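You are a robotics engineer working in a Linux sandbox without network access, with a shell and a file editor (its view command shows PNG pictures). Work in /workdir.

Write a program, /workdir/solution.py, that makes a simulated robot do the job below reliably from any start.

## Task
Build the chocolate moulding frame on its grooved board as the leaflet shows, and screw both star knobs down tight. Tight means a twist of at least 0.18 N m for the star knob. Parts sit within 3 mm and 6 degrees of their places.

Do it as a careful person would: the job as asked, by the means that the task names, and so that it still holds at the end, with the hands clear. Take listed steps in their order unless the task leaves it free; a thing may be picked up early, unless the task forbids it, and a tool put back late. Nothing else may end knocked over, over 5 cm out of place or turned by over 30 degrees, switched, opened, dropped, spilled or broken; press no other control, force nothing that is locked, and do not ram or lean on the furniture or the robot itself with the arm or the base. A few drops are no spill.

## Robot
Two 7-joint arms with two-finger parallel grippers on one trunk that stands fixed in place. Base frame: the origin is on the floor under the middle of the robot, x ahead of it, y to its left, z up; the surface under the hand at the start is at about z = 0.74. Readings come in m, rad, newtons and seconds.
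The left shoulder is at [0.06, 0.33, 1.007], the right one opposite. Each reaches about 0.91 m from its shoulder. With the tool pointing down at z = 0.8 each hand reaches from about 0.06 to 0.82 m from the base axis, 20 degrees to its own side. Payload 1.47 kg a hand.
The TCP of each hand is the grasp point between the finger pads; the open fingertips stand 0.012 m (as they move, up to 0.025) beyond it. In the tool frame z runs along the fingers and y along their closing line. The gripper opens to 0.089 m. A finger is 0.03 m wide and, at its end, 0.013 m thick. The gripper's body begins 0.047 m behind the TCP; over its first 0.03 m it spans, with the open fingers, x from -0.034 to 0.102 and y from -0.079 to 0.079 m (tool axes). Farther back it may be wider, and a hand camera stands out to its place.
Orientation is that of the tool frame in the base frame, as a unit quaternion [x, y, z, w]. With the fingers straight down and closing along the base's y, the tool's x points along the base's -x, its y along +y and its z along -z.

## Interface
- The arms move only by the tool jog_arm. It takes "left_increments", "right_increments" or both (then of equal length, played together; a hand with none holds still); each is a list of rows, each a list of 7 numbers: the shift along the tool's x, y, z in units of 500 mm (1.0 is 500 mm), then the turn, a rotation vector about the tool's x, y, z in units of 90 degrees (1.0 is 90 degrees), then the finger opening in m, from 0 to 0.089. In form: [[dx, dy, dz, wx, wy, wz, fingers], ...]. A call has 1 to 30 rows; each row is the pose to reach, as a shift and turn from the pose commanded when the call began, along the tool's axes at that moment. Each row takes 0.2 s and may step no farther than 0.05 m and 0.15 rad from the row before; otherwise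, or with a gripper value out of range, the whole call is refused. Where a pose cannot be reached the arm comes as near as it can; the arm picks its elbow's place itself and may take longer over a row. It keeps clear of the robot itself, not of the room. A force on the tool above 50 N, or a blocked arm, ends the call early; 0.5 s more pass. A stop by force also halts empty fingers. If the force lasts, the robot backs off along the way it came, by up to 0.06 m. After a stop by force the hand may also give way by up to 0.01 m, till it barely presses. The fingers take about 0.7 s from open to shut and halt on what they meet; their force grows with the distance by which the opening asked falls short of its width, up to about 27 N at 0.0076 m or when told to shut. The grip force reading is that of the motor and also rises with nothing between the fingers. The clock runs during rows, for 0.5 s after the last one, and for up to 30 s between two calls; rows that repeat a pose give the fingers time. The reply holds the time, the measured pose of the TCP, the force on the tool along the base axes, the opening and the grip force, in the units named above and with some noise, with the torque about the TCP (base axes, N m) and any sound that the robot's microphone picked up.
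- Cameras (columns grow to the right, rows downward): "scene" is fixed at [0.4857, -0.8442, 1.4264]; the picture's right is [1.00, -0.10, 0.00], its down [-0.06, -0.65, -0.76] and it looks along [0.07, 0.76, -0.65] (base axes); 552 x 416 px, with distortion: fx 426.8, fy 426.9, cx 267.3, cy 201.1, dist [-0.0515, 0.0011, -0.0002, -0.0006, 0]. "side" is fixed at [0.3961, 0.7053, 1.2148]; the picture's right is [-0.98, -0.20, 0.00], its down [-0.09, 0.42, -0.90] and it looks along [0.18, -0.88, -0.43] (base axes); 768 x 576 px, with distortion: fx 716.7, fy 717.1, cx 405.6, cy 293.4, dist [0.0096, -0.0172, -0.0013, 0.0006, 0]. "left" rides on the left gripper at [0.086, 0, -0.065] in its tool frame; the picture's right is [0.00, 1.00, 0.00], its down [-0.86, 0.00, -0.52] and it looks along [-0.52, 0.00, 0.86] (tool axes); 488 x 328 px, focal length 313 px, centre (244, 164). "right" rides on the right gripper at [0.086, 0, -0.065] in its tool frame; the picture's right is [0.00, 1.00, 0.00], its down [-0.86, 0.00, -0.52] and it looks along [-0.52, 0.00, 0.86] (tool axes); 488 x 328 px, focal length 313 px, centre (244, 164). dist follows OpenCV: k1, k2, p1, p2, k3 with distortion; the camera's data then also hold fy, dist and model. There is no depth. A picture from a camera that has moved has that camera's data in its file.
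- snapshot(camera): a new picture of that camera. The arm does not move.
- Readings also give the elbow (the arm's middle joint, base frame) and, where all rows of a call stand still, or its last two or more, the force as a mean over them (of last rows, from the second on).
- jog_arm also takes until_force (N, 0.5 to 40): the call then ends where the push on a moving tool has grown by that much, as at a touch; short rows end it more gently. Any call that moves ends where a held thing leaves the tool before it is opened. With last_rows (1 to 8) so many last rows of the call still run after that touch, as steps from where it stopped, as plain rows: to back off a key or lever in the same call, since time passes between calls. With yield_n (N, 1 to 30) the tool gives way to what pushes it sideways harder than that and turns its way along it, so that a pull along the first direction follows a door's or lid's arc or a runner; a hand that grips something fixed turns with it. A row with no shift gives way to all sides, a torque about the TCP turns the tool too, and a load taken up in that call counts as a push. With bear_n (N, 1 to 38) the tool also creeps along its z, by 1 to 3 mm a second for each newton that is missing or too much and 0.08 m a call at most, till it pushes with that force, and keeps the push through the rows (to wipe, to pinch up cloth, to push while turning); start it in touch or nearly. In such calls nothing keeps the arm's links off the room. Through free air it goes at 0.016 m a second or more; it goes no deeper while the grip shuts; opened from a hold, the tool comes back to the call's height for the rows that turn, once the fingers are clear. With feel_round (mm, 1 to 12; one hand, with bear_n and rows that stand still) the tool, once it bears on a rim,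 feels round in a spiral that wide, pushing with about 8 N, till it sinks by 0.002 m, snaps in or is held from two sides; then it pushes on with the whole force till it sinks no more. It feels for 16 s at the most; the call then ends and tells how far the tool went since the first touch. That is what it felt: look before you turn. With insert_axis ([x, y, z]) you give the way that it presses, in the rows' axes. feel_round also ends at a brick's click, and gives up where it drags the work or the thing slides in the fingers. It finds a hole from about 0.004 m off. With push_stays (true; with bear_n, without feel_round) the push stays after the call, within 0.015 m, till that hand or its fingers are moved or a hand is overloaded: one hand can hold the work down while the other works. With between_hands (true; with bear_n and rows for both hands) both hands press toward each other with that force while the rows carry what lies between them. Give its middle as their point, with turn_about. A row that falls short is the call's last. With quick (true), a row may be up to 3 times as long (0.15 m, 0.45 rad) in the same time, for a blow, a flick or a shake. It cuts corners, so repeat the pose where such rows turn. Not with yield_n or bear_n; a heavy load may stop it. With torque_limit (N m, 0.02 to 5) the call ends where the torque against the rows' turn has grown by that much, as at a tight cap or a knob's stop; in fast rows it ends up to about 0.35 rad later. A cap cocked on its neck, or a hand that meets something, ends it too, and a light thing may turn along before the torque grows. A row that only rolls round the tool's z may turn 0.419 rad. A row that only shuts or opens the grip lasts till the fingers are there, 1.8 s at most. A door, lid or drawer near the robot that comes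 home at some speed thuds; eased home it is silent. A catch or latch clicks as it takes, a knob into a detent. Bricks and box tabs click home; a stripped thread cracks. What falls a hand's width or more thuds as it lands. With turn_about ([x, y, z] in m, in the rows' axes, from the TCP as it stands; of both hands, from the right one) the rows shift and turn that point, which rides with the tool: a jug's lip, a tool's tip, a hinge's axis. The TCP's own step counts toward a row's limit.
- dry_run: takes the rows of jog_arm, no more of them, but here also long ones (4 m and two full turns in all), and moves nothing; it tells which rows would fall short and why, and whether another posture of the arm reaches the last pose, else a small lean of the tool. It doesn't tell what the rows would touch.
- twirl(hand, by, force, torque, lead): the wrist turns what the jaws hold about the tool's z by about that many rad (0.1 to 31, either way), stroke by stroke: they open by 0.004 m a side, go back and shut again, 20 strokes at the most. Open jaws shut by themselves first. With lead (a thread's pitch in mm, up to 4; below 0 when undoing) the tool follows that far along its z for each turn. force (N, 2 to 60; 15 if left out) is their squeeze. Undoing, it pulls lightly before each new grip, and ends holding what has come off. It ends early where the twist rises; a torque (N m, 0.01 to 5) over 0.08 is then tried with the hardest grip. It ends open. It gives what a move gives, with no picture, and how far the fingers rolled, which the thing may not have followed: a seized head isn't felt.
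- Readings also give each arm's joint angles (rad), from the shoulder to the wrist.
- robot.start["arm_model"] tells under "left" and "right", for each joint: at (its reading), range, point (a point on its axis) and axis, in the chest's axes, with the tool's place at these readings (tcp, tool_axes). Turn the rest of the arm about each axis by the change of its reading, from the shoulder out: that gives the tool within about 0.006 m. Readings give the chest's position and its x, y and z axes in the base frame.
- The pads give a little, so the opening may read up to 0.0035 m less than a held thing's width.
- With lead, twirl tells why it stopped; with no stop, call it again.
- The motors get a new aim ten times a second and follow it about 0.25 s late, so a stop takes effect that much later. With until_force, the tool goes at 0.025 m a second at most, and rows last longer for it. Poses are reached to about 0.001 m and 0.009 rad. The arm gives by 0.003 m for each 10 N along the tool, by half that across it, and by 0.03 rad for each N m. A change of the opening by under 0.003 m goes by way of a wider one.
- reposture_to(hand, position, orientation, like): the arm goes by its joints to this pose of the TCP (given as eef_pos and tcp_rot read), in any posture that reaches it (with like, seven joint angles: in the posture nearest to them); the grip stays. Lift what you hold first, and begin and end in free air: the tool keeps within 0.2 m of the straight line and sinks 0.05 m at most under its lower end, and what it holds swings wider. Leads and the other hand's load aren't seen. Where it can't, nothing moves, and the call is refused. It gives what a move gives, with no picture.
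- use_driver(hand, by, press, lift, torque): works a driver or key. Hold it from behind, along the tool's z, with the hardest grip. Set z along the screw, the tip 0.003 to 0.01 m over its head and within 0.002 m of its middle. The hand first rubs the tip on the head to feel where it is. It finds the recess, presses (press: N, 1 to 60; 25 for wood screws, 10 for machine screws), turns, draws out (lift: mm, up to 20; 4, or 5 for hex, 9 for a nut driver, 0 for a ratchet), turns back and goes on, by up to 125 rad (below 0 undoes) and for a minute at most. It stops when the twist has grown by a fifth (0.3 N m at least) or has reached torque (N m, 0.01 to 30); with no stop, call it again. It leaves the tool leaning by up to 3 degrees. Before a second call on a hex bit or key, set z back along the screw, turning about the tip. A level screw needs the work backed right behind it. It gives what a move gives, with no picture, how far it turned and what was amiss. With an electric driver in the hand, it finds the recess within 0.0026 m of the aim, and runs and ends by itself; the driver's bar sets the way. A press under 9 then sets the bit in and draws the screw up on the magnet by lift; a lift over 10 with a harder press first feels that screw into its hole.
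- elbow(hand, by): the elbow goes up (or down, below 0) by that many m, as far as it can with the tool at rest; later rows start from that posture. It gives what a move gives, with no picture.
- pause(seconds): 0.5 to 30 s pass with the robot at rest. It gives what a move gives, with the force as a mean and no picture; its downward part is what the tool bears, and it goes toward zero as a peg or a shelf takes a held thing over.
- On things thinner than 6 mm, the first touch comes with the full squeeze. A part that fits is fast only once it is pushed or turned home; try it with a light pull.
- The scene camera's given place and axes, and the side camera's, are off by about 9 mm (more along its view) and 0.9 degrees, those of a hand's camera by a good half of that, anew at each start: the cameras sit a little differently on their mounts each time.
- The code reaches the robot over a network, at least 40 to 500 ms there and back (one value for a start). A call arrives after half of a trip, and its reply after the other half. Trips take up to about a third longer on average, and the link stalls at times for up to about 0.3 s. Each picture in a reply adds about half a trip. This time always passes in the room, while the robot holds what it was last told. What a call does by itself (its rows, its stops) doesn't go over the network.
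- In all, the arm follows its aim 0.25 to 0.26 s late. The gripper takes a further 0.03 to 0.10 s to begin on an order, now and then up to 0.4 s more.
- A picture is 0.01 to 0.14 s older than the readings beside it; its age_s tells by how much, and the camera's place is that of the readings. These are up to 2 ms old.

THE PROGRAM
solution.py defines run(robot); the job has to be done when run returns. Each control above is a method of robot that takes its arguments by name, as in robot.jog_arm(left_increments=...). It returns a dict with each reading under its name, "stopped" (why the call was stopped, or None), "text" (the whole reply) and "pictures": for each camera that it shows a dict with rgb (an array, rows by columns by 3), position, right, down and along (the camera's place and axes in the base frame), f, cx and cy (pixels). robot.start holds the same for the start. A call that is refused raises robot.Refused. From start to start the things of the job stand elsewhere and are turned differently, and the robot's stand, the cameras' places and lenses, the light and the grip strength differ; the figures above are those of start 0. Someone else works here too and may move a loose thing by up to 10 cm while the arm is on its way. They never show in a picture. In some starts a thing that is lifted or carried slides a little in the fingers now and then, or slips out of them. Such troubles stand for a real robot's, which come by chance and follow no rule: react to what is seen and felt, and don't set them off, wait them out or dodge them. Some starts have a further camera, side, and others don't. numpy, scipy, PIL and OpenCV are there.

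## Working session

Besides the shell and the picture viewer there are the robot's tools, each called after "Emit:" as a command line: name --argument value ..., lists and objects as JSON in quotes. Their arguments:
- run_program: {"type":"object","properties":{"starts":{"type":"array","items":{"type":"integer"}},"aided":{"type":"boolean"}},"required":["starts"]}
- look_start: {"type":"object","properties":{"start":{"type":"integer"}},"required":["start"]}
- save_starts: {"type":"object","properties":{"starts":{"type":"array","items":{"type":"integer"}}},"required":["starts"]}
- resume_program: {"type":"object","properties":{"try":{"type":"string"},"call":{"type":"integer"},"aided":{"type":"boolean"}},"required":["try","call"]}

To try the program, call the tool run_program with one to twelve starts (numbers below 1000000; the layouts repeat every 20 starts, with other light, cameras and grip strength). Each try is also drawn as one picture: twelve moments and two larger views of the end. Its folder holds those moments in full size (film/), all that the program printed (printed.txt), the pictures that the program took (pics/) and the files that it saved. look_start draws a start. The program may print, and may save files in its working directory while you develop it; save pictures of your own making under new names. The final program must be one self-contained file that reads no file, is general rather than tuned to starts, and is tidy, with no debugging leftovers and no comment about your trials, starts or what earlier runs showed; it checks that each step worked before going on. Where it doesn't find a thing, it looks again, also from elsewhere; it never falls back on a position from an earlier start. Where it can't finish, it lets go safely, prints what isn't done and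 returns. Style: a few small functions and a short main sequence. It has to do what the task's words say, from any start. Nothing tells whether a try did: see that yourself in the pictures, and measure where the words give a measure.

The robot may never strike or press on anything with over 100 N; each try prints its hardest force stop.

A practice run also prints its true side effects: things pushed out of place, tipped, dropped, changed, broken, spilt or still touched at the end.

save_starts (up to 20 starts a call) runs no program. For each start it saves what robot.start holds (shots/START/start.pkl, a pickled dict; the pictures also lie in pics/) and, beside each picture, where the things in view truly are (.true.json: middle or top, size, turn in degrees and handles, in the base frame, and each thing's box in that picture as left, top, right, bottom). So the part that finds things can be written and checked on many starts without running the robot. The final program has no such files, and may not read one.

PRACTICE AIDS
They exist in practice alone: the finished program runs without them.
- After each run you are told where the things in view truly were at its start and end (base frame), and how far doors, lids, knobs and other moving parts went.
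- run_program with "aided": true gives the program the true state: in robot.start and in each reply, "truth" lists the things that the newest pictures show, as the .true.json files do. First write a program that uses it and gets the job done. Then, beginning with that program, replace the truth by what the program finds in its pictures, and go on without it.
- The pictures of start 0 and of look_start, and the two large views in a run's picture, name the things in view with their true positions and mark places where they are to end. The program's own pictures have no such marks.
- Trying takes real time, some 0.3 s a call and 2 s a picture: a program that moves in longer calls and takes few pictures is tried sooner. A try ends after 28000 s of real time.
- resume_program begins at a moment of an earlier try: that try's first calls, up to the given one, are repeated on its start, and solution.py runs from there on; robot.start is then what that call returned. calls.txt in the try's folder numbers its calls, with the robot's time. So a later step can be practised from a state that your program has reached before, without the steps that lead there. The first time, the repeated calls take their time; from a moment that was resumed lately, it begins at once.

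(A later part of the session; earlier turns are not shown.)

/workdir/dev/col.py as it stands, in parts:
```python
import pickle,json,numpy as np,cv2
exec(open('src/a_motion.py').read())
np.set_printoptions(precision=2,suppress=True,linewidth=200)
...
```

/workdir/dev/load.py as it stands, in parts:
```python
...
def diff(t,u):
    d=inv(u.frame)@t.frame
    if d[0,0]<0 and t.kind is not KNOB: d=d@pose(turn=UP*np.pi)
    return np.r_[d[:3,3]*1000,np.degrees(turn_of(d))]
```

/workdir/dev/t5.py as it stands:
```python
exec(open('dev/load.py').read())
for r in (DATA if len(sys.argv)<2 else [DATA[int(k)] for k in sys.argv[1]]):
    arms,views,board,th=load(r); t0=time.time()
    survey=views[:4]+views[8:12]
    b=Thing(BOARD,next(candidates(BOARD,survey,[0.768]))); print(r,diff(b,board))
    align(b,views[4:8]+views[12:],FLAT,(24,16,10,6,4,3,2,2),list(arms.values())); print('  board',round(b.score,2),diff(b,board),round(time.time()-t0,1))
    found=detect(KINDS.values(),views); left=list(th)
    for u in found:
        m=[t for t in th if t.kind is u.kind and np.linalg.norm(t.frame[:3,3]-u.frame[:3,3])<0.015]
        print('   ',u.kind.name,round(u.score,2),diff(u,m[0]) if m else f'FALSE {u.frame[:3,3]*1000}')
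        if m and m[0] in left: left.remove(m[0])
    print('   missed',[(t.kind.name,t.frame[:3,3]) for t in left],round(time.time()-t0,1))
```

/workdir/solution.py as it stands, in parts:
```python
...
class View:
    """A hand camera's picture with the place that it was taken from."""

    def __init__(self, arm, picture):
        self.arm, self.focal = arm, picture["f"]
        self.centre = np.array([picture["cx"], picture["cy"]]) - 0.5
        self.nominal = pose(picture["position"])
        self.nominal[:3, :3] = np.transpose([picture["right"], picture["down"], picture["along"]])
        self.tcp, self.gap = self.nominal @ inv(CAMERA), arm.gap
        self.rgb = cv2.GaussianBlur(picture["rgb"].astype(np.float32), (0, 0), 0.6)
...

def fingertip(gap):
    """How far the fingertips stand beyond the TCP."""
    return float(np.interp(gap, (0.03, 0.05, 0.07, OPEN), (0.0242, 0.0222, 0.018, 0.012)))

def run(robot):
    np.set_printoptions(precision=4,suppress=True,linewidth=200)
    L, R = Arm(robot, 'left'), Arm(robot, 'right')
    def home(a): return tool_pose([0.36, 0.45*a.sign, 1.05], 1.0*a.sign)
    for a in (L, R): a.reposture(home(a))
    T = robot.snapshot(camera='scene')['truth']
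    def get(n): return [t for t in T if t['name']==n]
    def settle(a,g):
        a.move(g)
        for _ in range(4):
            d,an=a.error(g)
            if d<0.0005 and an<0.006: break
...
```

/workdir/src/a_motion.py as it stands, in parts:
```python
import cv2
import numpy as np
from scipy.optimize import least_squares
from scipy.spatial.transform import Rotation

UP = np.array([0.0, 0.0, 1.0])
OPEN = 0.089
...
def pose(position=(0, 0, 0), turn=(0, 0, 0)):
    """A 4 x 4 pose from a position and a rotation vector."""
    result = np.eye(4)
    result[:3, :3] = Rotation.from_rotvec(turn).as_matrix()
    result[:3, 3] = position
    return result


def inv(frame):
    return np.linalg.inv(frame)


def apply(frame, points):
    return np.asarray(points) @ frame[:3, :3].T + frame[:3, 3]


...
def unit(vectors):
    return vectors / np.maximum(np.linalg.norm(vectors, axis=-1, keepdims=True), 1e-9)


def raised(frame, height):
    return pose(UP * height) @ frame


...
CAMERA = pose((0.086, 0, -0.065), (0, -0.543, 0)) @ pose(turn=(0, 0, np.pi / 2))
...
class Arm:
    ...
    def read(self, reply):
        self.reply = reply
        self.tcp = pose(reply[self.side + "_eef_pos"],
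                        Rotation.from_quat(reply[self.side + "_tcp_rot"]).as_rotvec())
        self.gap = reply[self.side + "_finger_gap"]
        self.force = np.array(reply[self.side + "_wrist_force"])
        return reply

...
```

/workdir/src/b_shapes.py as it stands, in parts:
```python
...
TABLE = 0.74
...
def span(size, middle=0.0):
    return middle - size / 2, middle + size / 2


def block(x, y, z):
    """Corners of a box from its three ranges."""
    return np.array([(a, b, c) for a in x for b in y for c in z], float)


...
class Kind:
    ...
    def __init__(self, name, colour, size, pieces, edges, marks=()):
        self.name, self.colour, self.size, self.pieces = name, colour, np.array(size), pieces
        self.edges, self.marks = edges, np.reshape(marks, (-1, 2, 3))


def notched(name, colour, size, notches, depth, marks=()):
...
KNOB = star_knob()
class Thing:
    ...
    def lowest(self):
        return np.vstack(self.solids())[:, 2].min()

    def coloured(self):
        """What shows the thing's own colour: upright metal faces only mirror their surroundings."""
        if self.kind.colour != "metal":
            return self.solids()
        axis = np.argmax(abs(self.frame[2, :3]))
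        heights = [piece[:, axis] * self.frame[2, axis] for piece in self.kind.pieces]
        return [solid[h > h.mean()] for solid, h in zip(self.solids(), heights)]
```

```bash
cd /workdir && python3 - <<'E'
s=open('src/a_motion.py').read()
s=s.replace("result[:3, :3] = Rotation.from_rotvec(turn).as_matrix()","result[:3, :3] = cv2.Rodrigues(np.array(turn, float))[0]")
s=s.replace("from scipy.optimize import least_squares\n","").replace("import cv2\n","import copy\n\nimport cv2\n")
open('src/a_motion.py','w').write(s)
E
cat > src/c_vision.py <<'E'


# ---------------------------------------------------------------- pictures

def ramp(values, zero, one):
    return np.clip((values - zero) / (one - zero), 0, 1)


def sample(image, pixels):
    pixels = np.clip(pixels, -9, 999).astype(np.float32)
    return cv2.remap(image, pixels[..., 0], pixels[..., 1], cv2.INTER_LINEAR)


def colour_maps(rgb, arm):
    """How well each pixel fits each material; the blue table gives the white balance."""
    logs = np.log(rgb + 2)
    ratios, light = logs[..., :2] - logs[..., 1:], rgb.mean(2)
    blue = (ratios.sum(2) < -0.3) & (light > 40)
    if blue.mean() > 0.15:
        arm.tints.append(np.median(ratios[blue], axis=0) - (-0.35, -0.23))
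    tint = np.median(arm.tints, axis=0) if arm.tints else (0, 0)
    red, yellow = ratios[..., 0] - float(tint[0]), ratios[..., 1] - float(tint[1])
    warmth, hue = red + yellow, red - 0.7 * yellow
    return {"table": ramp(warmth, -0.3, -0.45) * ramp(light, 10, 25),
            "board": ramp(warmth, 0.35, 0.5) * ramp(hue, -0.11, -0.07) * ramp(hue, 0.14, 0.08),
            "pale": ramp(warmth, 0.15, 0.28) * ramp(hue, -0.06, -0.1),
            "dark": ramp(warmth, 0.3, 0.45) * ramp(hue, 0.06, 0.12) * ramp(hue, 0.55, 0.4),
            "metal": ramp(abs(warmth + 0.06), 0.3, 0.18) * ramp(light, 90, 130),
            "black": np.maximum(ramp(abs(warmth), 0.38, 0.25) * ramp(light, 120, 90), ramp(light, 38, 26))}


class View:
    """A hand camera's picture with the place that it was taken from."""

    def __init__(self, arm, picture):
        self.arm, self.focal = arm, picture["f"]
        self.centre = np.array([picture["cx"], picture["cy"]]) - 0.5
        self.nominal = arm.tcp @ CAMERA
        self.nominal[:3, :3] = np.transpose([picture["right"], picture["down"], picture["along"]])
        self.rgb = cv2.GaussianBlur(picture["rgb"].astype(np.float32), (0, 0), 0.7)
        self.colours = colour_maps(self.rgb, arm)
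        self.sight = np.pad(np.ones(np.subtract(self.rgb.shape[:2], 6), np.float32), 3)
        self.sight = self.without([apply(arm.tcp, finger) for finger in fingers(arm.gap)]).sight

    @property
    def camera(self):
        return self.nominal @ pose(self.arm.mount[:3], self.arm.mount[3:])

    def project(self, points):
        camera = self.camera
        local = (points - camera[:3, 3]) @ camera[:3, :3]
        return local[..., :2] / np.maximum(local[..., 2:], 0.005) * self.focal + self.centre

    def paint(self, solids, zoom=1):
        """The mask of convex solids, zoom times as fine as the picture."""
        mask = np.zeros(np.multiply(self.sight.shape, zoom), np.uint8)
        for solid in solids:
            corners = np.floor((self.project(solid) + 0.5) * zoom).astype(np.int32)
            cv2.fillConvexPoly(mask, cv2.convexHull(corners), 1)
        return mask

    def without(self, solids):
        """The same view, blind where these solids stand."""
        view = copy.copy(self)
        view.sight = self.sight * cv2.erode(1 - self.paint(solids), np.ones((5, 5)))
        return view


# ---------------------------------------------------------------- fitting shapes to pictures

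MOUNT_SLACK = np.array([0.006, 0.006, 0.008, 0.01, 0.01, 0.01])
FREE = np.array([0.02, 0.02, 0.01, 0.1, 0.05, 0.1])
FLAT = np.array([0.02, 0.02, 0.002, 0.002, 0.002, 0.1])


def visible_lines(thing, view):
    """Points of the outline and marks in sight: model rows, pixels, outward normals, outline flags."""
    kind = thing.kind
    facing = (inv(thing.frame) @ view.camera)[2, 3] > kind.size[2] / 2
    rows = np.vstack([kind.edges, kind.marks]) if facing else kind.edges
    pixels = view.project(apply(thing.frame, rows[:, 0]))
    tangents = unit(view.project(apply(thing.frame, rows[:, 0] + 1e-4 * rows[:, 1])) - pixels)
    normals = tangents[:, ::-1] * (1, -1)
    across = pixels[:, None] + normals[:, None] * np.array([[-2.0], [-0.5], [0.5], [2.0]])
    inside = sample(view.paint(thing.coloured(), 4), across * 4 + 1.5)
    before, after = inside[:, :2].sum(1), inside[:, 2:].sum(1)
    outline = np.arange(len(rows)) < len(kind.edges)
    keep = np.where(outline, (before + after == 2) & (before != after), before + after == 4)
    keep &= sample(view.sight, across).min(1) > 0.9
    normals[outline & (before < after)] *= -1
    return rows[keep], pixels[keep], normals[keep], outline[keep]


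def find_edges(thing, view, reach):
    """For each model point in sight, the edge that the picture shows within reach pixels of it."""
    rows, pixels, normals, outline = visible_lines(thing, view)
    if not len(rows):
        return rows, pixels, normals, outline
    steps = np.arange(-reach - 2, reach + 2.1, 0.5)
    paths = pixels[:, None] + normals[:, None] * steps[:, None]
    rgb, own = sample(view.rgb, paths), sample(view.colours[thing.kind.colour], paths)
    drop = (rgb[:, 2:-6] - rgb[:, 6:-2]) * sample(view.sight, paths)[:, 4:-4, None]
    change = np.linalg.norm(drop, axis=2)
    fitting = own[:, :-8] * np.where(outline[:, None], 1 - own[:, 8:], drop.sum(2) > 0)
    peaks = (change >= cv2.dilate(change, np.ones((1, 5)))) & (change > 7)
    strength = peaks * fitting * np.sqrt(change / 12)
    best = np.argmax(strength * (1 - 0.4 * abs(steps[4:-4]) / reach), axis=1)
    return rows, pixels + normals * steps[best + 4, None], normals, strength[np.arange(len(rows)), best] > 0.3


def misfit(thing, views, edges):
    return np.concatenate([((view.project(apply(thing.frame, rows[:, 0])) - pixels) * normals).sum(1)
                           for view, (rows, pixels, normals, _) in zip(views, edges)])


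def agreement(thing, views):
    """From 0 to 1: how much of the thing's outline the pictures confirm, on each of its sides."""
    edges = [find_edges(thing, view, 2) for view in views]
    rows, _, normals, found = map(np.concatenate, zip(*edges))
    hits = found & (abs(misfit(thing, views, edges)) < 1.6)
    axes = np.vstack([np.diff(view.project(apply(thing.frame, edge[0][:, :1] + [(0, 0, 0), (1e-4, 0, 0)])), axis=1)[:, 0]
                      for view, edge in zip(views, edges)])
    left = axes[:, 0] * normals[:, 1] > axes[:, 1] * normals[:, 0]
    lengthwise, end = abs(rows[:, 1, 0]) > 0.7, thing.kind.size[0] / 2 - 0.006
    sides = (lengthwise & left, lengthwise & ~left,
             ~lengthwise & (rows[:, 0, 0] > end), ~lengthwise & (rows[:, 0, 0] < -end))
    worst = min((hits[side].sum() + 1) / (side.sum() + 2) for side in sides)
    return np.sqrt(worst * hits.sum() / (len(hits) + 5))


def align(thing, views, slack, reaches=(12, 8, 5, 3, 2), arms=()):
    """Move the thing onto its edges in the pictures, and with it the given arms' camera mounts.

    slack tells how far it may be off, along and about its own axes. Gives the agreement.
    """
    start = thing.frame
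    slack = np.concatenate([slack] + [MOUNT_SLACK] * len(arms))
    values = np.concatenate([np.zeros(6)] + [arm.mount for arm in arms])

    def errors_at(values):
        thing.frame = start @ pose(values[:3], values[3:6])
        for arm, mount in zip(arms, values[6:].reshape(-1, 6)):
            arm.mount = mount
        return misfit(thing, views, edges)

    for reach in reaches:
        edges = [find_edges(thing, view, reach) for view in views]
        found = np.concatenate([edge[3] for edge in edges])
        errors = errors_at(values)
        slopes = np.transpose([errors_at(values + 1e-5 * nudge) - errors for nudge in np.eye(len(values))]) / 1e-5
        change = np.zeros(len(values))
        for scale in np.geomspace(reach, max(reach / 4, 1), 8):
            weighted = slopes.T * found / (2 + 2 * ((errors + slopes @ change) / scale) ** 2) ** 2
            change = -np.linalg.solve(weighted @ slopes + np.diag(slack ** -2.0),
                                      weighted @ errors + values / slack ** 2)
        values = values + change
        errors_at(values)
    thing.score = agreement(thing, views)
    return thing.score


# ---------------------------------------------------------------- finding things

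CELL = 0.003
GRID = np.stack(np.meshgrid(np.arange(0.12, 1.0, CELL), np.arange(-0.8, 0.7, CELL), [0.0]), -1)[:, :, 0]


def plan_map(views, colour, height):
    """The share of the views that show a colour at each cell of a level plane; steep views count most."""
    points, total, weights = GRID + UP * height, 0, 1e-4
    for view in views:
        pixels = view.project(points)
        weight = sample(view.sight, pixels) * unit(view.camera[:3, 3] - points)[..., 2] ** 6
        total, weights = total + weight * sample(view.colours[colour], pixels), weights + weight
    return np.float32(total / weights)


def table_top(views):
    """The cells that lie on the table."""
    blue = cv2.erode(np.uint8(plan_map(views, "table", TABLE) > 0.8), np.ones((5, 5)))
    top = np.zeros_like(blue)
    if blue.any():
        cv2.fillConvexPoly(top, cv2.convexHull(cv2.findNonZero(blue)), 1)
    return cv2.dilate(top, np.ones((11, 11))) > 0


def template(kind, yaw):
    """Weights that reward a kind's footprint and punish the same colour round it."""
    half, reach = kind.size / 2, max(kind.size[1:]) / 2 + 0.012
    count = int((np.hypot(half[0], reach) + 0.025) / CELL)
    steps = CELL * np.arange(-count, count + 1)
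    along = abs(np.cos(yaw) * steps + np.sin(yaw) * steps[:, None])
    across = abs(np.cos(yaw) * steps[:, None] - np.sin(yaw) * steps)
    inner, narrow = along < half[0] - 0.004, across < max(half[1] - 0.004, CELL)
    core = inner & narrow
    ends = narrow & (abs(along - half[0] - 0.014) < 0.008)
    flanks = inner & (abs(across - reach - 0.004) < 0.004)
    return np.float32(core / core.sum() - 0.7 * ends / ends.sum() - 0.7 * flanks / flanks.sum())


def candidates(kind, views, heights, region):
    """Rough poses where the pictures show the kind's colour in its shape, best first."""
    yaws = np.arange(0, np.pi, max(0.014 / kind.size[0], 0.05))
    kernels = [template(kind, yaw) for yaw in yaws]
    best, which = np.zeros(region.shape, np.float32), np.zeros((*region.shape, 2))
    for height in heights:
        seen = plan_map(views, kind.colour, height)
        for yaw, kernel in zip(yaws, kernels):
            fit = cv2.filter2D(seen, -1, kernel, borderType=cv2.BORDER_CONSTANT) * region
            which[fit > best] = height, yaw
            best = np.maximum(best, fit)
    for _ in range(8):
        cell = np.unravel_index(np.argmax(best), best.shape)
        if best[cell] < 0.4:
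            break
        frame = pose(GRID[cell] + UP * which[cell][0], UP * which[cell][1])
        offset = abs(apply(inv(frame), GRID))
        global LAST; LAST = best[cell]
        best[(offset[..., 0] < kind.size[0] / 2 + 0.01) & (offset[..., 1] < kind.size[1] / 2 + 0.014)] = 0
        yield frame


def postures(kind):
    """The ways in which a kind can lie, as turns of its frame."""
    if kind is not KNOB:
        return [pose(turn=(k * np.pi / 2, 0, 0)) for k in (0, 1, -1, 2)]
    flat = [pose(turn=(roll, 0, 0)) @ pose(turn=UP * k * np.pi / 9) for roll in (0, np.pi) for k in range(3)]
    return flat + [pose(turn=UP * k * np.pi / 3) @ pose(turn=(1.3, 0, 0)) for k in range(6)]


def plausibility(thing):
    """Things don't sink into the table, mostly rest on it and mostly stand upright."""
    gap = thing.lowest() - TABLE
    return np.interp(gap, (-0.012, -0.004, 0.004, 0.008), (0, 1, 1, 0.92)) * (1 if thing.upright() else 0.92)


def identify(kind, frame, views):
    """The best fit of a kind near a rough level pose, whichever way up it lies."""
    def worth(view):
        offset = view.camera[:3, 3] - frame[:3, 3]
        seen = sample(view.sight, view.project(apply(frame, kind.edges[None, ::5, 0]))).mean()
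        return seen * unit(offset)[2] ** 2 / np.linalg.norm(offset)

    views = sorted(views, key=worth)[-3:]
    things = [Thing(kind, frame @ turn) for turn in postures(kind)]
    for thing in things:
        thing.frame = raised(thing.frame, max(TABLE - thing.lowest(), 0))
        thing.score = align(thing, views, kind.slack) * plausibility(thing)
    return max(things, key=lambda thing: thing.score)


def same_place(a, b):
    offset = abs(apply(inv(a.frame), b.frame[:3, 3]))
    parallel = abs(a.frame[:3, 0] @ b.frame[:3, 0]) > 0.95 or a.kind is KNOB
    return (a.kind.colour == b.kind.colour and parallel
            and offset[0] < a.kind.size[0] / 2 and np.hypot(*offset[1:]) < max(a.kind.size[1], 0.011))


def detect(kinds, views):
    """All things of these kinds that the pictures show, best fit first."""
    heights, region = TABLE + np.array([0.012, 0.026, 0.045, 0.065]), table_top(views)
    fits = []
    for kind in kinds:
        for frame in candidates(kind, views, heights, region):
            fits.append(identify(kind, frame, views)); fits[-1].rough = LAST
    things = []
    for thing in sorted(fits, key=lambda thing: -thing.score):
        if thing.score > 0.3 and not any(same_place(other, thing) or same_place(thing, other) for other in things):
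            things.append(thing)
    return things
E
python3 - <<'E'
s=open('/workdir/src/b_shapes.py').read()
s=s.replace('''    def coloured(self):''','''    def upright(self):
        return self.frame[2, 2] > 0.8

    def coloured(self):''')
s=s.replace('''np.reshape(marks, (-1, 2, 3))
''','''np.reshape(marks, (-1, 2, 3))
        self.slack = np.array([0.02, 0.02, 0.01, 0.1, 0.008 / size[0], 0.02 / size[0]])
''')
s+='''

def fingertip(gap):
    """How far the fingertips stand beyond the TCP."""
    return float(np.interp(gap, (0.03, 0.05, 0.07, OPEN), (0.025, 0.0232, 0.019, 0.0125)))


def fingers(gap):
    """The two fingers in the tool frame."""
    tip, inner = fingertip(gap), gap / 2
    finger = np.vstack([block(span(0.030), (inner, inner + 0.008), (tip,)),
                        block(span(0.032), (inner, inner + 0.014), (tip - 0.012,)),
                        block(span(0.034), (inner, inner + 0.028), (-0.045,))])
    return [finger, finger * (1, -1, 1)]
'''
open('/workdir/src/b_shapes.py','w').write(s)
E
sed -i 's/candidates(BOARD,survey,\[0.768\])/candidates(BOARD,survey,[0.768],table_top(survey))/; s/round(u.score,2),diff/round(u.score,2),round(float(u.rough),2),diff/' dev/t5.py
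export OMP_NUM_THREADS=1 OPENBLAS_NUM_THREADS=1; python3 dev/t5.py 012 > /tmp/a.txt & python3 dev/t5.py 345 > /tmp/b.txt; wait; cat /tmp/a.txt /tmp/b.txt | awk '!(/ 0\.[89][0-9]? [01]\.[0-9]+ \[/)'
```

```text
007_start1 [ 2.95 -3.05  0.    0.    0.   -2.19]
  board 0.92 [ 0.03  0.52  0.22  0.08  0.06 -0.02] 4.7
    star knob 0.79 0.67 [-2.94  1.86  3.81  3.42 -1.21 92.94]
    clamp bar 0.77 0.99 [ 1.22  2.75  7.13  1.11  0.07 -0.44]
    clamp bar 0.69 0.98 [ 0.57  0.12 -0.05 -1.01 -0.03 -0.41]
    end slat 0.68 0.99 [ 0.19 -0.35  0.68  0.38  0.33  0.09]
    cross slat 0.64 0.92 [ 1.16 -0.78 -0.9  -1.67 -0.25  0.78]
    side rail 0.64 1.0 [  0.15   5.33  -3.62 -89.34   0.37   0.22]
    dividing rail 0.62 1.0 [-0.5   0.94 -0.63  0.39 -0.04  0.06]
    clamp bar 0.51 0.85 FALSE [ 708.39 -184.43  748.88]
    end slat 0.49 0.89 FALSE [ 765.99 -235.67  807.52]
    side rail 0.45 0.45 FALSE [ 672.36 -171.3   786.69]
    star knob 0.38 0.59 FALSE [ 517.15 -647.98  754.23]
    side rail 0.37 0.71 FALSE [676.65  27.49 768.69]
    star knob 0.32 0.54 FALSE [ 705. -716.  805.]
    side rail 0.31 0.62 FALSE [660.48  65.57 805.22]
   missed [] 92.3
007_start17 [-4.   -3.    0.    0.    0.   -1.19]
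  board 0.89 [-0.49 -0.15 -0.38 -0.06 -0.02  0.52] 4.5
    cross slat 0.69 0.85 [ 0.71 -1.52 -2.66 -0.86 -0.49  0.51]
    side rail 0.65 0.75 [-0.62  0.15 -0.73  2.35  0.11  0.  ]
    star knob 0.65 0.84 FALSE [ 552.72 -535.57  773.74]
    clamp bar 0.57 0.99 FALSE [ 791.89 -510.74  762.85]
    cross slat 0.56 0.88 [-0.67 -0.09  1.09  1.02  0.05  0.27]
    dividing rail 0.56 0.81 [-0.46 -0.38 -0.22 -0.7  -0.26  0.1 ]
    cross slat 0.5 0.91 [ 0.36 -0.62 -0.56 -3.07  0.66 -0.25]
    star knob 0.48 0.53 FALSE [609.11  68.17 759.13]
    clamp bar 0.38 0.71 FALSE [ 732.43 -157.94  748.47]
    cross slat 0.38 0.87 FALSE [ 768.31 -159.3   798.53]
    star knob 0.37 0.55 FALSE [660.03  64.45 774.98]
    star knob 0.37 0.64 FALSE [ 525.58 -628.72  760.47]
    star knob 0.32 0.55 FALSE [ 524.   -583.79  800.21]
   missed [('side rail', array([ 0.83, -0.16,  0.76])), ('clamp bar', array([ 0.8 , -0.52,  0.75])), ('star knob', array([ 0.55, -0.54,  0.75]))] 86.7
007_start3 [ 8.03 -1.86  0.    0.    0.   -0.19]
  board 0.9 [-0.06  0.3  -0.44  0.09  0.03  0.35] 4.2
    side rail 0.76 1.0 [-0.74  0.23  1.07  1.39 -0.16  0.34]
    clamp bar 0.75 0.97 [ 0.95  0.61  0.04  0.43  0.27 -0.08]
    side rail 0.75 1.0 [-0.98 -0.5   1.81  2.45  0.21  0.48]
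    cross slat 0.73 0.99 [ 0.77  2.53 -4.07  0.43 -0.93 -0.14]
    star knob 0.72 0.95 [ 1.67  0.06 -2.56  2.09 -1.44 91.07]
    end slat 0.68 1.0 [ 1.6   0.11 -2.28 -1.05 -0.22  0.68]
    end slat 0.65 0.99 [ 0.82 -0.22 -1.3  -0.46 -0.56  1.02]
    star knob 0.62 0.8 [ 0.91 -0.57 -0.23  2.42 -4.86 86.4 ]
    clamp bar 0.61 0.96 [-1.46  2.23  7.21 -0.98  0.3  -0.26]
    end slat 0.6 0.86 FALSE [637.85  31.02 777.76]
    side rail 0.6 0.97 FALSE [704.41 -19.22 812.67]
    end slat 0.47 0.84 FALSE [711.59  38.65 788.56]
    side rail 0.43 0.54 FALSE [639.15 -24.79 803.8 ]
    star knob 0.38 0.56 FALSE [757.04 -17.48 805.84]
    clamp bar 0.34 0.81 FALSE [ 865.01 -268.88  750.3 ]
    star knob 0.32 0.62 FALSE [521.58 164.1  768.82]
   missed [('cross slat', array([0.51, 0.16, 0.76])), ('cross slat', array([0.5 , 0.32, 0.76]))] 88.9
007_start13 [-4.07 -1.86  0.    0.    0.   -0.33]
  board 0.95 [-0.31 -0.42  0.12  0.02 -0.05  0.32] 4.9
    clamp bar 0.79 0.97 [ -0.58   0.09  10.25 175.89   0.47   0.94]
    star knob 0.73 0.93 [  -0.49    1.4    -1.48    0.9    -0.99 -150.8 ]
    cross slat 0.68 0.98 [-0.31 -0.58  1.01  0.06  0.8  -0.61]
    end slat 0.68 1.0 [ 1.19 -0.16 -2.29 -2.26 -1.23 -0.04]
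    end slat 0.65 1.0 [ 1.46 -1.83 -2.33  0.66  0.79 -0.75]
    side rail 0.64 1.0 [ 0.5   0.45  0.17  2.41 -0.47 -0.45]
    end slat 0.6 0.85 FALSE [666.62 -43.9  775.4 ]
    clamp bar 0.59 0.98 FALSE [ 453.51 -332.34  764.06]
    dividing rail 0.58 1.0 [-0.13  0.2   0.56  1.51  0.08 -0.38]
    cross slat 0.56 0.94 [-0.14 -0.12  0.71  0.35  0.44 -0.73]
    star knob 0.49 0.58 FALSE [ 680.01 -692.06  751.02]
    star knob 0.44 0.53 FALSE [ 662.49 -647.75  801.17]
    dividing rail 0.35 0.72 FALSE [523.24 143.89 751.17]
    side rail 0.33 0.41 FALSE [688.45  42.54 752.4 ]
    star knob 0.31 0.55 FALSE [494.58 150.5  783.8 ]
   missed [('clamp bar', array([ 0.45, -0.34,  0.75]))] 95.2
006_start4 [ 0.98 -1.02  0.    0.    0.   -2.19]
  board 0.91 [ 0.37  0.23 -0.17 -0.03 -0.09 -0.24] 4.8
    side rail 0.79 0.97 [ 0.3   0.48 -1.23  2.17 -0.3  -0.15]
    cross slat 0.76 0.94 [ 0.06 -1.07  1.11 -0.93 -0.2   0.13]
    side rail 0.75 0.97 [ 0.62 -0.02  0.13  0.65 -0.03 -0.1 ]
    end slat 0.56 0.94 [  -4.7     0.3    -3.29 -179.23   -0.15   -3.16]
    side rail 0.42 0.42 FALSE [ 482.61 -186.1   758.31]
    clamp bar 0.41 0.65 FALSE [ 702.26 -148.78  813.19]
    star knob 0.4 0.8 FALSE [776.36 272.19 805.88]
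   missed [] 88.7
006_start15 [-2.93 -2.1   0.    0.    0.    0.81]
  board 0.9 [-0.18 -0.61 -0.93  0.07 -0.03  0.45] 4.4
    end slat 0.67 1.0 [ 0.5  -0.88 -3.12 -0.92 -0.4   0.45]
    cross slat 0.62 0.97 [-0.59  1.23 -1.53  0.01 -0.35 -0.13]
    clamp bar 0.58 0.73 FALSE [ 857.87 -154.61  774.21]
    dividing rail 0.47 0.82 [-1.12 -0.52  0.53  1.91  0.3   0.37]
    side rail 0.46 1.0 [-1.5  -2.62  4.85  4.43  0.71  0.48]
    cross slat 0.44 0.85 FALSE [661.77   0.86 790.49]
    clamp bar 0.43 0.97 [-1.67  0.77  5.99 -5.93  0.21  0.05]
    cross slat 0.43 0.55 FALSE [655.21   3.11 807.81]
    end slat 0.36 0.85 FALSE [684.85  24.38 819.37]
    cross slat 0.32 0.57 FALSE [661.16 249.83 792.82]
   missed [('cross slat', array([0.49, 0.28, 0.76])), ('star knob', array([ 0.48, -0.33,  0.75]))] 89.4
```

```bash
cd /workdir && export OMP_NUM_THREADS=1 OPENBLAS_NUM_THREADS=1; python3 -m cProfile -s tottime dev/t5.py 3 | grep -A16 'tottime' | cut -c1-130
```

```text
   ncalls  tottime  percall  cumtime  percall filename:lineno(function)
     1051   34.867    0.033   34.867    0.033 {filter2D}
    91432    5.961    0.000   12.081    0.000 c_vision.py:49(project)
   108388    4.788    0.000    4.788    0.000 {Rodrigues}
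    73767    2.516    0.000    2.516    0.000 {method 'reduce' of 'numpy.ufunc' objects}
       27    2.209    0.082   11.714    0.434 c_vision.py:168(plan_map)
   127540    2.192    0.000    2.192    0.000 {built-in method numpy.zeros}
    17506    2.009    0.000    2.009    0.000 {remap}
       56    1.176    0.021   47.368    0.846 c_vision.py:201(candidates)
     4680    1.060    0.000   12.195    0.003 c_vision.py:76(visible_lines)
    96663    1.059    0.000    1.084    0.000 a_motion.py:25(apply)
    16251    1.020    0.000    2.824    0.000 _linalg.py:2623(norm)
    12340    0.996    0.000    3.601    0.000 a_motion.py:33(unit)
    17746    0.818    0.000    0.818    0.000 _methods.py:98(_clip)
    97296    0.787    0.000    6.621    0.000 c_vision.py:45(camera)
   108388    0.782    0.000    6.475    0.000 a_motion.py:13(pose)
     4680    0.643    0.000   13.909    0.003 c_vision.py:94(find_edges)
```

```bash
cd /workdir && ls -la . src dev && wc -l src/*.py && cat src/a_motion.py
```

```text
.:
total 52
drwxr-xr-x  8 agent agent  4096 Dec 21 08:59 .
drwxr-xr-x 22 root  root   4096 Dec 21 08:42 ..
drwxr-xr-x  2 agent agent  4096 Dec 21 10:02 dev
drwxr-xr-x  2 agent agent  4096 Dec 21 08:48 pics
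drwxr-xr-x 17 agent agent  4096 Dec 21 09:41 runs
drwxr-xr-x 22 agent agent  4096 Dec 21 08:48 shots
-rw-r--r--  1 agent agent 14563 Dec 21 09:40 solution.py
drwxr-xr-x  2 agent agent  4096 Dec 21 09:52 src
drwxr-xr-x  3 agent agent  4096 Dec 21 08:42 start0

dev:
total 76
drwxr-xr-x 2 agent agent 4096 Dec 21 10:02 .
drwxr-xr-x 8 agent agent 4096 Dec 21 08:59 ..
-rw-r--r-- 1 agent agent 1761 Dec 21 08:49 base0.py
-rw-r--r-- 1 agent agent 3228 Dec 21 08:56 cal0.py
-rw-r--r-- 1 agent agent 1278 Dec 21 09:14 col.py
-rw-r--r-- 1 agent agent 1829 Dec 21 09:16 col2.py
-rw-r--r-- 1 agent agent 2936 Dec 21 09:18 exp1.py
-rw-r--r-- 1 agent agent 2817 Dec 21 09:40 exp2.py
-rw-r--r-- 1 agent agent 1033 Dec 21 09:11 kin.py
-rw-r--r-- 1 agent agent  664 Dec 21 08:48 lay.py
-rw-r--r-- 1 agent agent 2266 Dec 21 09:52 load.py
-rw-r--r-- 1 agent agent  604 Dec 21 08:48 mont.py
-rw-r--r-- 1 agent agent 1633 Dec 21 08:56 o1.py
-rw-r--r-- 1 agent agent  501 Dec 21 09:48 t1.py
-rw-r--r-- 1 agent agent  730 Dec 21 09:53 t2.py
-rw-r--r-- 1 agent agent 1595 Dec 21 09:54 t3.py
-rw-r--r-- 1 agent agent 1298 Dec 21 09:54 t4.py
-rw-r--r-- 1 agent agent  886 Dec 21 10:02 t5.py
-rw-r--r-- 1 agent agent  256 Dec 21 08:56 x003.npy

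src:
total 40
drwxr-xr-x 2 agent agent  4096 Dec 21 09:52 .
drwxr-xr-x 8 agent agent  4096 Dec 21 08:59 ..
-rw-r--r-- 1 agent agent  5219 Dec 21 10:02 a_motion.py
-rw-r--r-- 1 agent agent  5987 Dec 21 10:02 b_shapes.py
-rw-r--r-- 1 agent agent 13026 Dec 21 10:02 c_vision.py
  138 src/a_motion.py
  144 src/b_shapes.py
  270 src/c_vision.py
  552 total
import copy

import cv2
import numpy as np
from scipy.spatial.transform import Rotation

UP = np.array([0.0, 0.0, 1.0])
OPEN = 0.089


# ---------------------------------------------------------------- poses

def pose(position=(0, 0, 0), turn=(0, 0, 0)):
    """A 4 x 4 pose from a position and a rotation vector."""
    result = np.eye(4)
    result[:3, :3] = cv2.Rodrigues(np.array(turn, float))[0]
    result[:3, 3] = position
    return result


def inv(frame):
    return np.linalg.inv(frame)


def apply(frame, points):
    return np.asarray(points) @ frame[:3, :3].T + frame[:3, 3]


def turn_of(frame):
    return Rotation.from_matrix(frame[:3, :3]).as_rotvec()


def unit(vectors):
    return vectors / np.maximum(np.linalg.norm(vectors, axis=-1, keepdims=True), 1e-9)


def raised(frame, height):
    return pose(UP * height) @ frame


FINGERS_DOWN = pose(turn=(0, np.pi, 0))
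CAMERA = pose((0.086, 0, -0.065), (0, -0.543, 0)) @ pose(turn=(0, 0, np.pi / 2))


def tool_pose(position, yaw, swing=(0, 0, 0)):
    """Fingers down, turned by yaw about the vertical and then tipped by swing."""
    return pose(position, swing) @ pose(turn=UP * yaw) @ FINGERS_DOWN


# ---------------------------------------------------------------- arms

class Arm:
    def __init__(self, robot, side):
        self.robot, self.side = robot, side
        self.sign = 1 if side == "left" else -1
        self.shoulder = np.array([0.06, 0.33 * self.sign, 1.007])
        self.mount = np.zeros(6)
        self.opening = OPEN
        self.read(robot.start)

    def read(self, reply):
        self.reply = reply
        self.tcp = pose(reply[self.side + "_eef_pos"],
                        Rotation.from_quat(reply[self.side + "_tcp_rot"]).as_rotvec())
        self.gap = reply[self.side + "_finger_gap"]
        self.force = np.array(reply[self.side + "_wrist_force"])
        return reply

    def angles(self, tcp):
        """Yaw, counted within the wrist's range, and swing of a tool pose."""
        swing = unit(np.cross(-UP, tcp[:3, 2])) * np.arccos(np.clip(-tcp[2, 2], -1, 1))
        yaw = turn_of(pose(turn=-swing) @ tcp @ FINGERS_DOWN)[2]
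        return self.sign * ((self.sign * yaw + 1.1) % (2 * np.pi) - 1.1), swing

    def play(self, poses, **options):
        """One call through the given tool poses."""
        steps = [inv(self.tcp) @ p for p in poses]
        rows = [[*map(float, s[:3, 3] / 0.5), *map(float, turn_of(s) / (np.pi / 2)),
                 float(self.opening)] for s in steps]
        return self.read(self.robot.jog_arm(**{self.side + "_increments": rows}, **options))

    def move(self, goal, step=0.045, **options):
        """Go straight toward a tool pose; False if something stopped the hand."""
        yaw, swing = self.angles(goal)
        for _ in range(3):
            start = self.tcp[:3, 3]
            yaw0, swing0 = self.angles(self.tcp)
            shift = goal[:3, 3] - start
            turn = abs(yaw - yaw0) + np.linalg.norm(swing - swing0)
            count = int(max(np.linalg.norm(shift) / step, turn / 0.135)) + 1
            path = [tool_pose(start + t * shift, yaw0 + t * (yaw - yaw0), swing0 + t * (swing - swing0))
                    for t in np.linspace(0, 1, count + 1)[1:23]]
            if self.play(path + path[-1:], **options)["stopped"]:
                return False
            if count <= 22:
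                break
        return True

    def heading(self, tcp):
        """Direction from the shoulder to the tool, positive to the arm's own side."""
        offset = tcp[:3, 3] - self.shoulder
        return self.sign * np.arctan2(offset[1], offset[0])

    def stretch(self, tcp):
        """The least distance from shoulder to wrist that a tool pose needs."""
        offset = tcp[:3, 3] - 0.247 * tcp[:3, 2] - self.shoulder
        along = offset @ tcp[:3, 2]
        return np.hypot(along, np.linalg.norm(offset - along * tcp[:3, 2]) - 0.076)

    def reposture(self, goal):
        """Go to a pose in free air with the elbow out, where all joints have room."""
        heading = self.heading(goal)
        wrist = self.sign * self.angles(goal)[0] - heading + 0.4 - np.pi
        like = [-1.0 - heading, 0.6, 1.2, 1.9, -0.5, 1.4, np.clip(wrist, -2.9, 2.9)]
        try:
            self.read(self.robot.reposture_to(
                hand=self.side, position=goal[:3, 3].tolist(), like=[float(a) for a in like],
                orientation=Rotation.from_matrix(goal[:3, :3]).as_quat().tolist()))
        except self.robot.Refused as why:
            print("reposture refused", why)
            self.move(goal)

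    def error(self, goal):
        """Distance and angle between the tool and a pose."""
        offset = inv(self.tcp) @ goal
        return np.linalg.norm(offset[:3, 3]), np.linalg.norm(turn_of(offset))

    def grip(self, opening):
        self.opening = opening
        self.play([self.tcp] * 4)


def viewpoint(target, distance, yaw, pitch):
    """The tool pose whose camera sees target from that far, pitch away from straight down."""
    tcp = pose(turn=UP * yaw) @ pose(turn=(0, 0.543 - pitch, 0)) @ FINGERS_DOWN
    camera = tcp @ CAMERA
    tcp[:3, 3] = np.asarray(target) - distance * camera[:3, 2] - camera[:3, 3]
    return tcp
```

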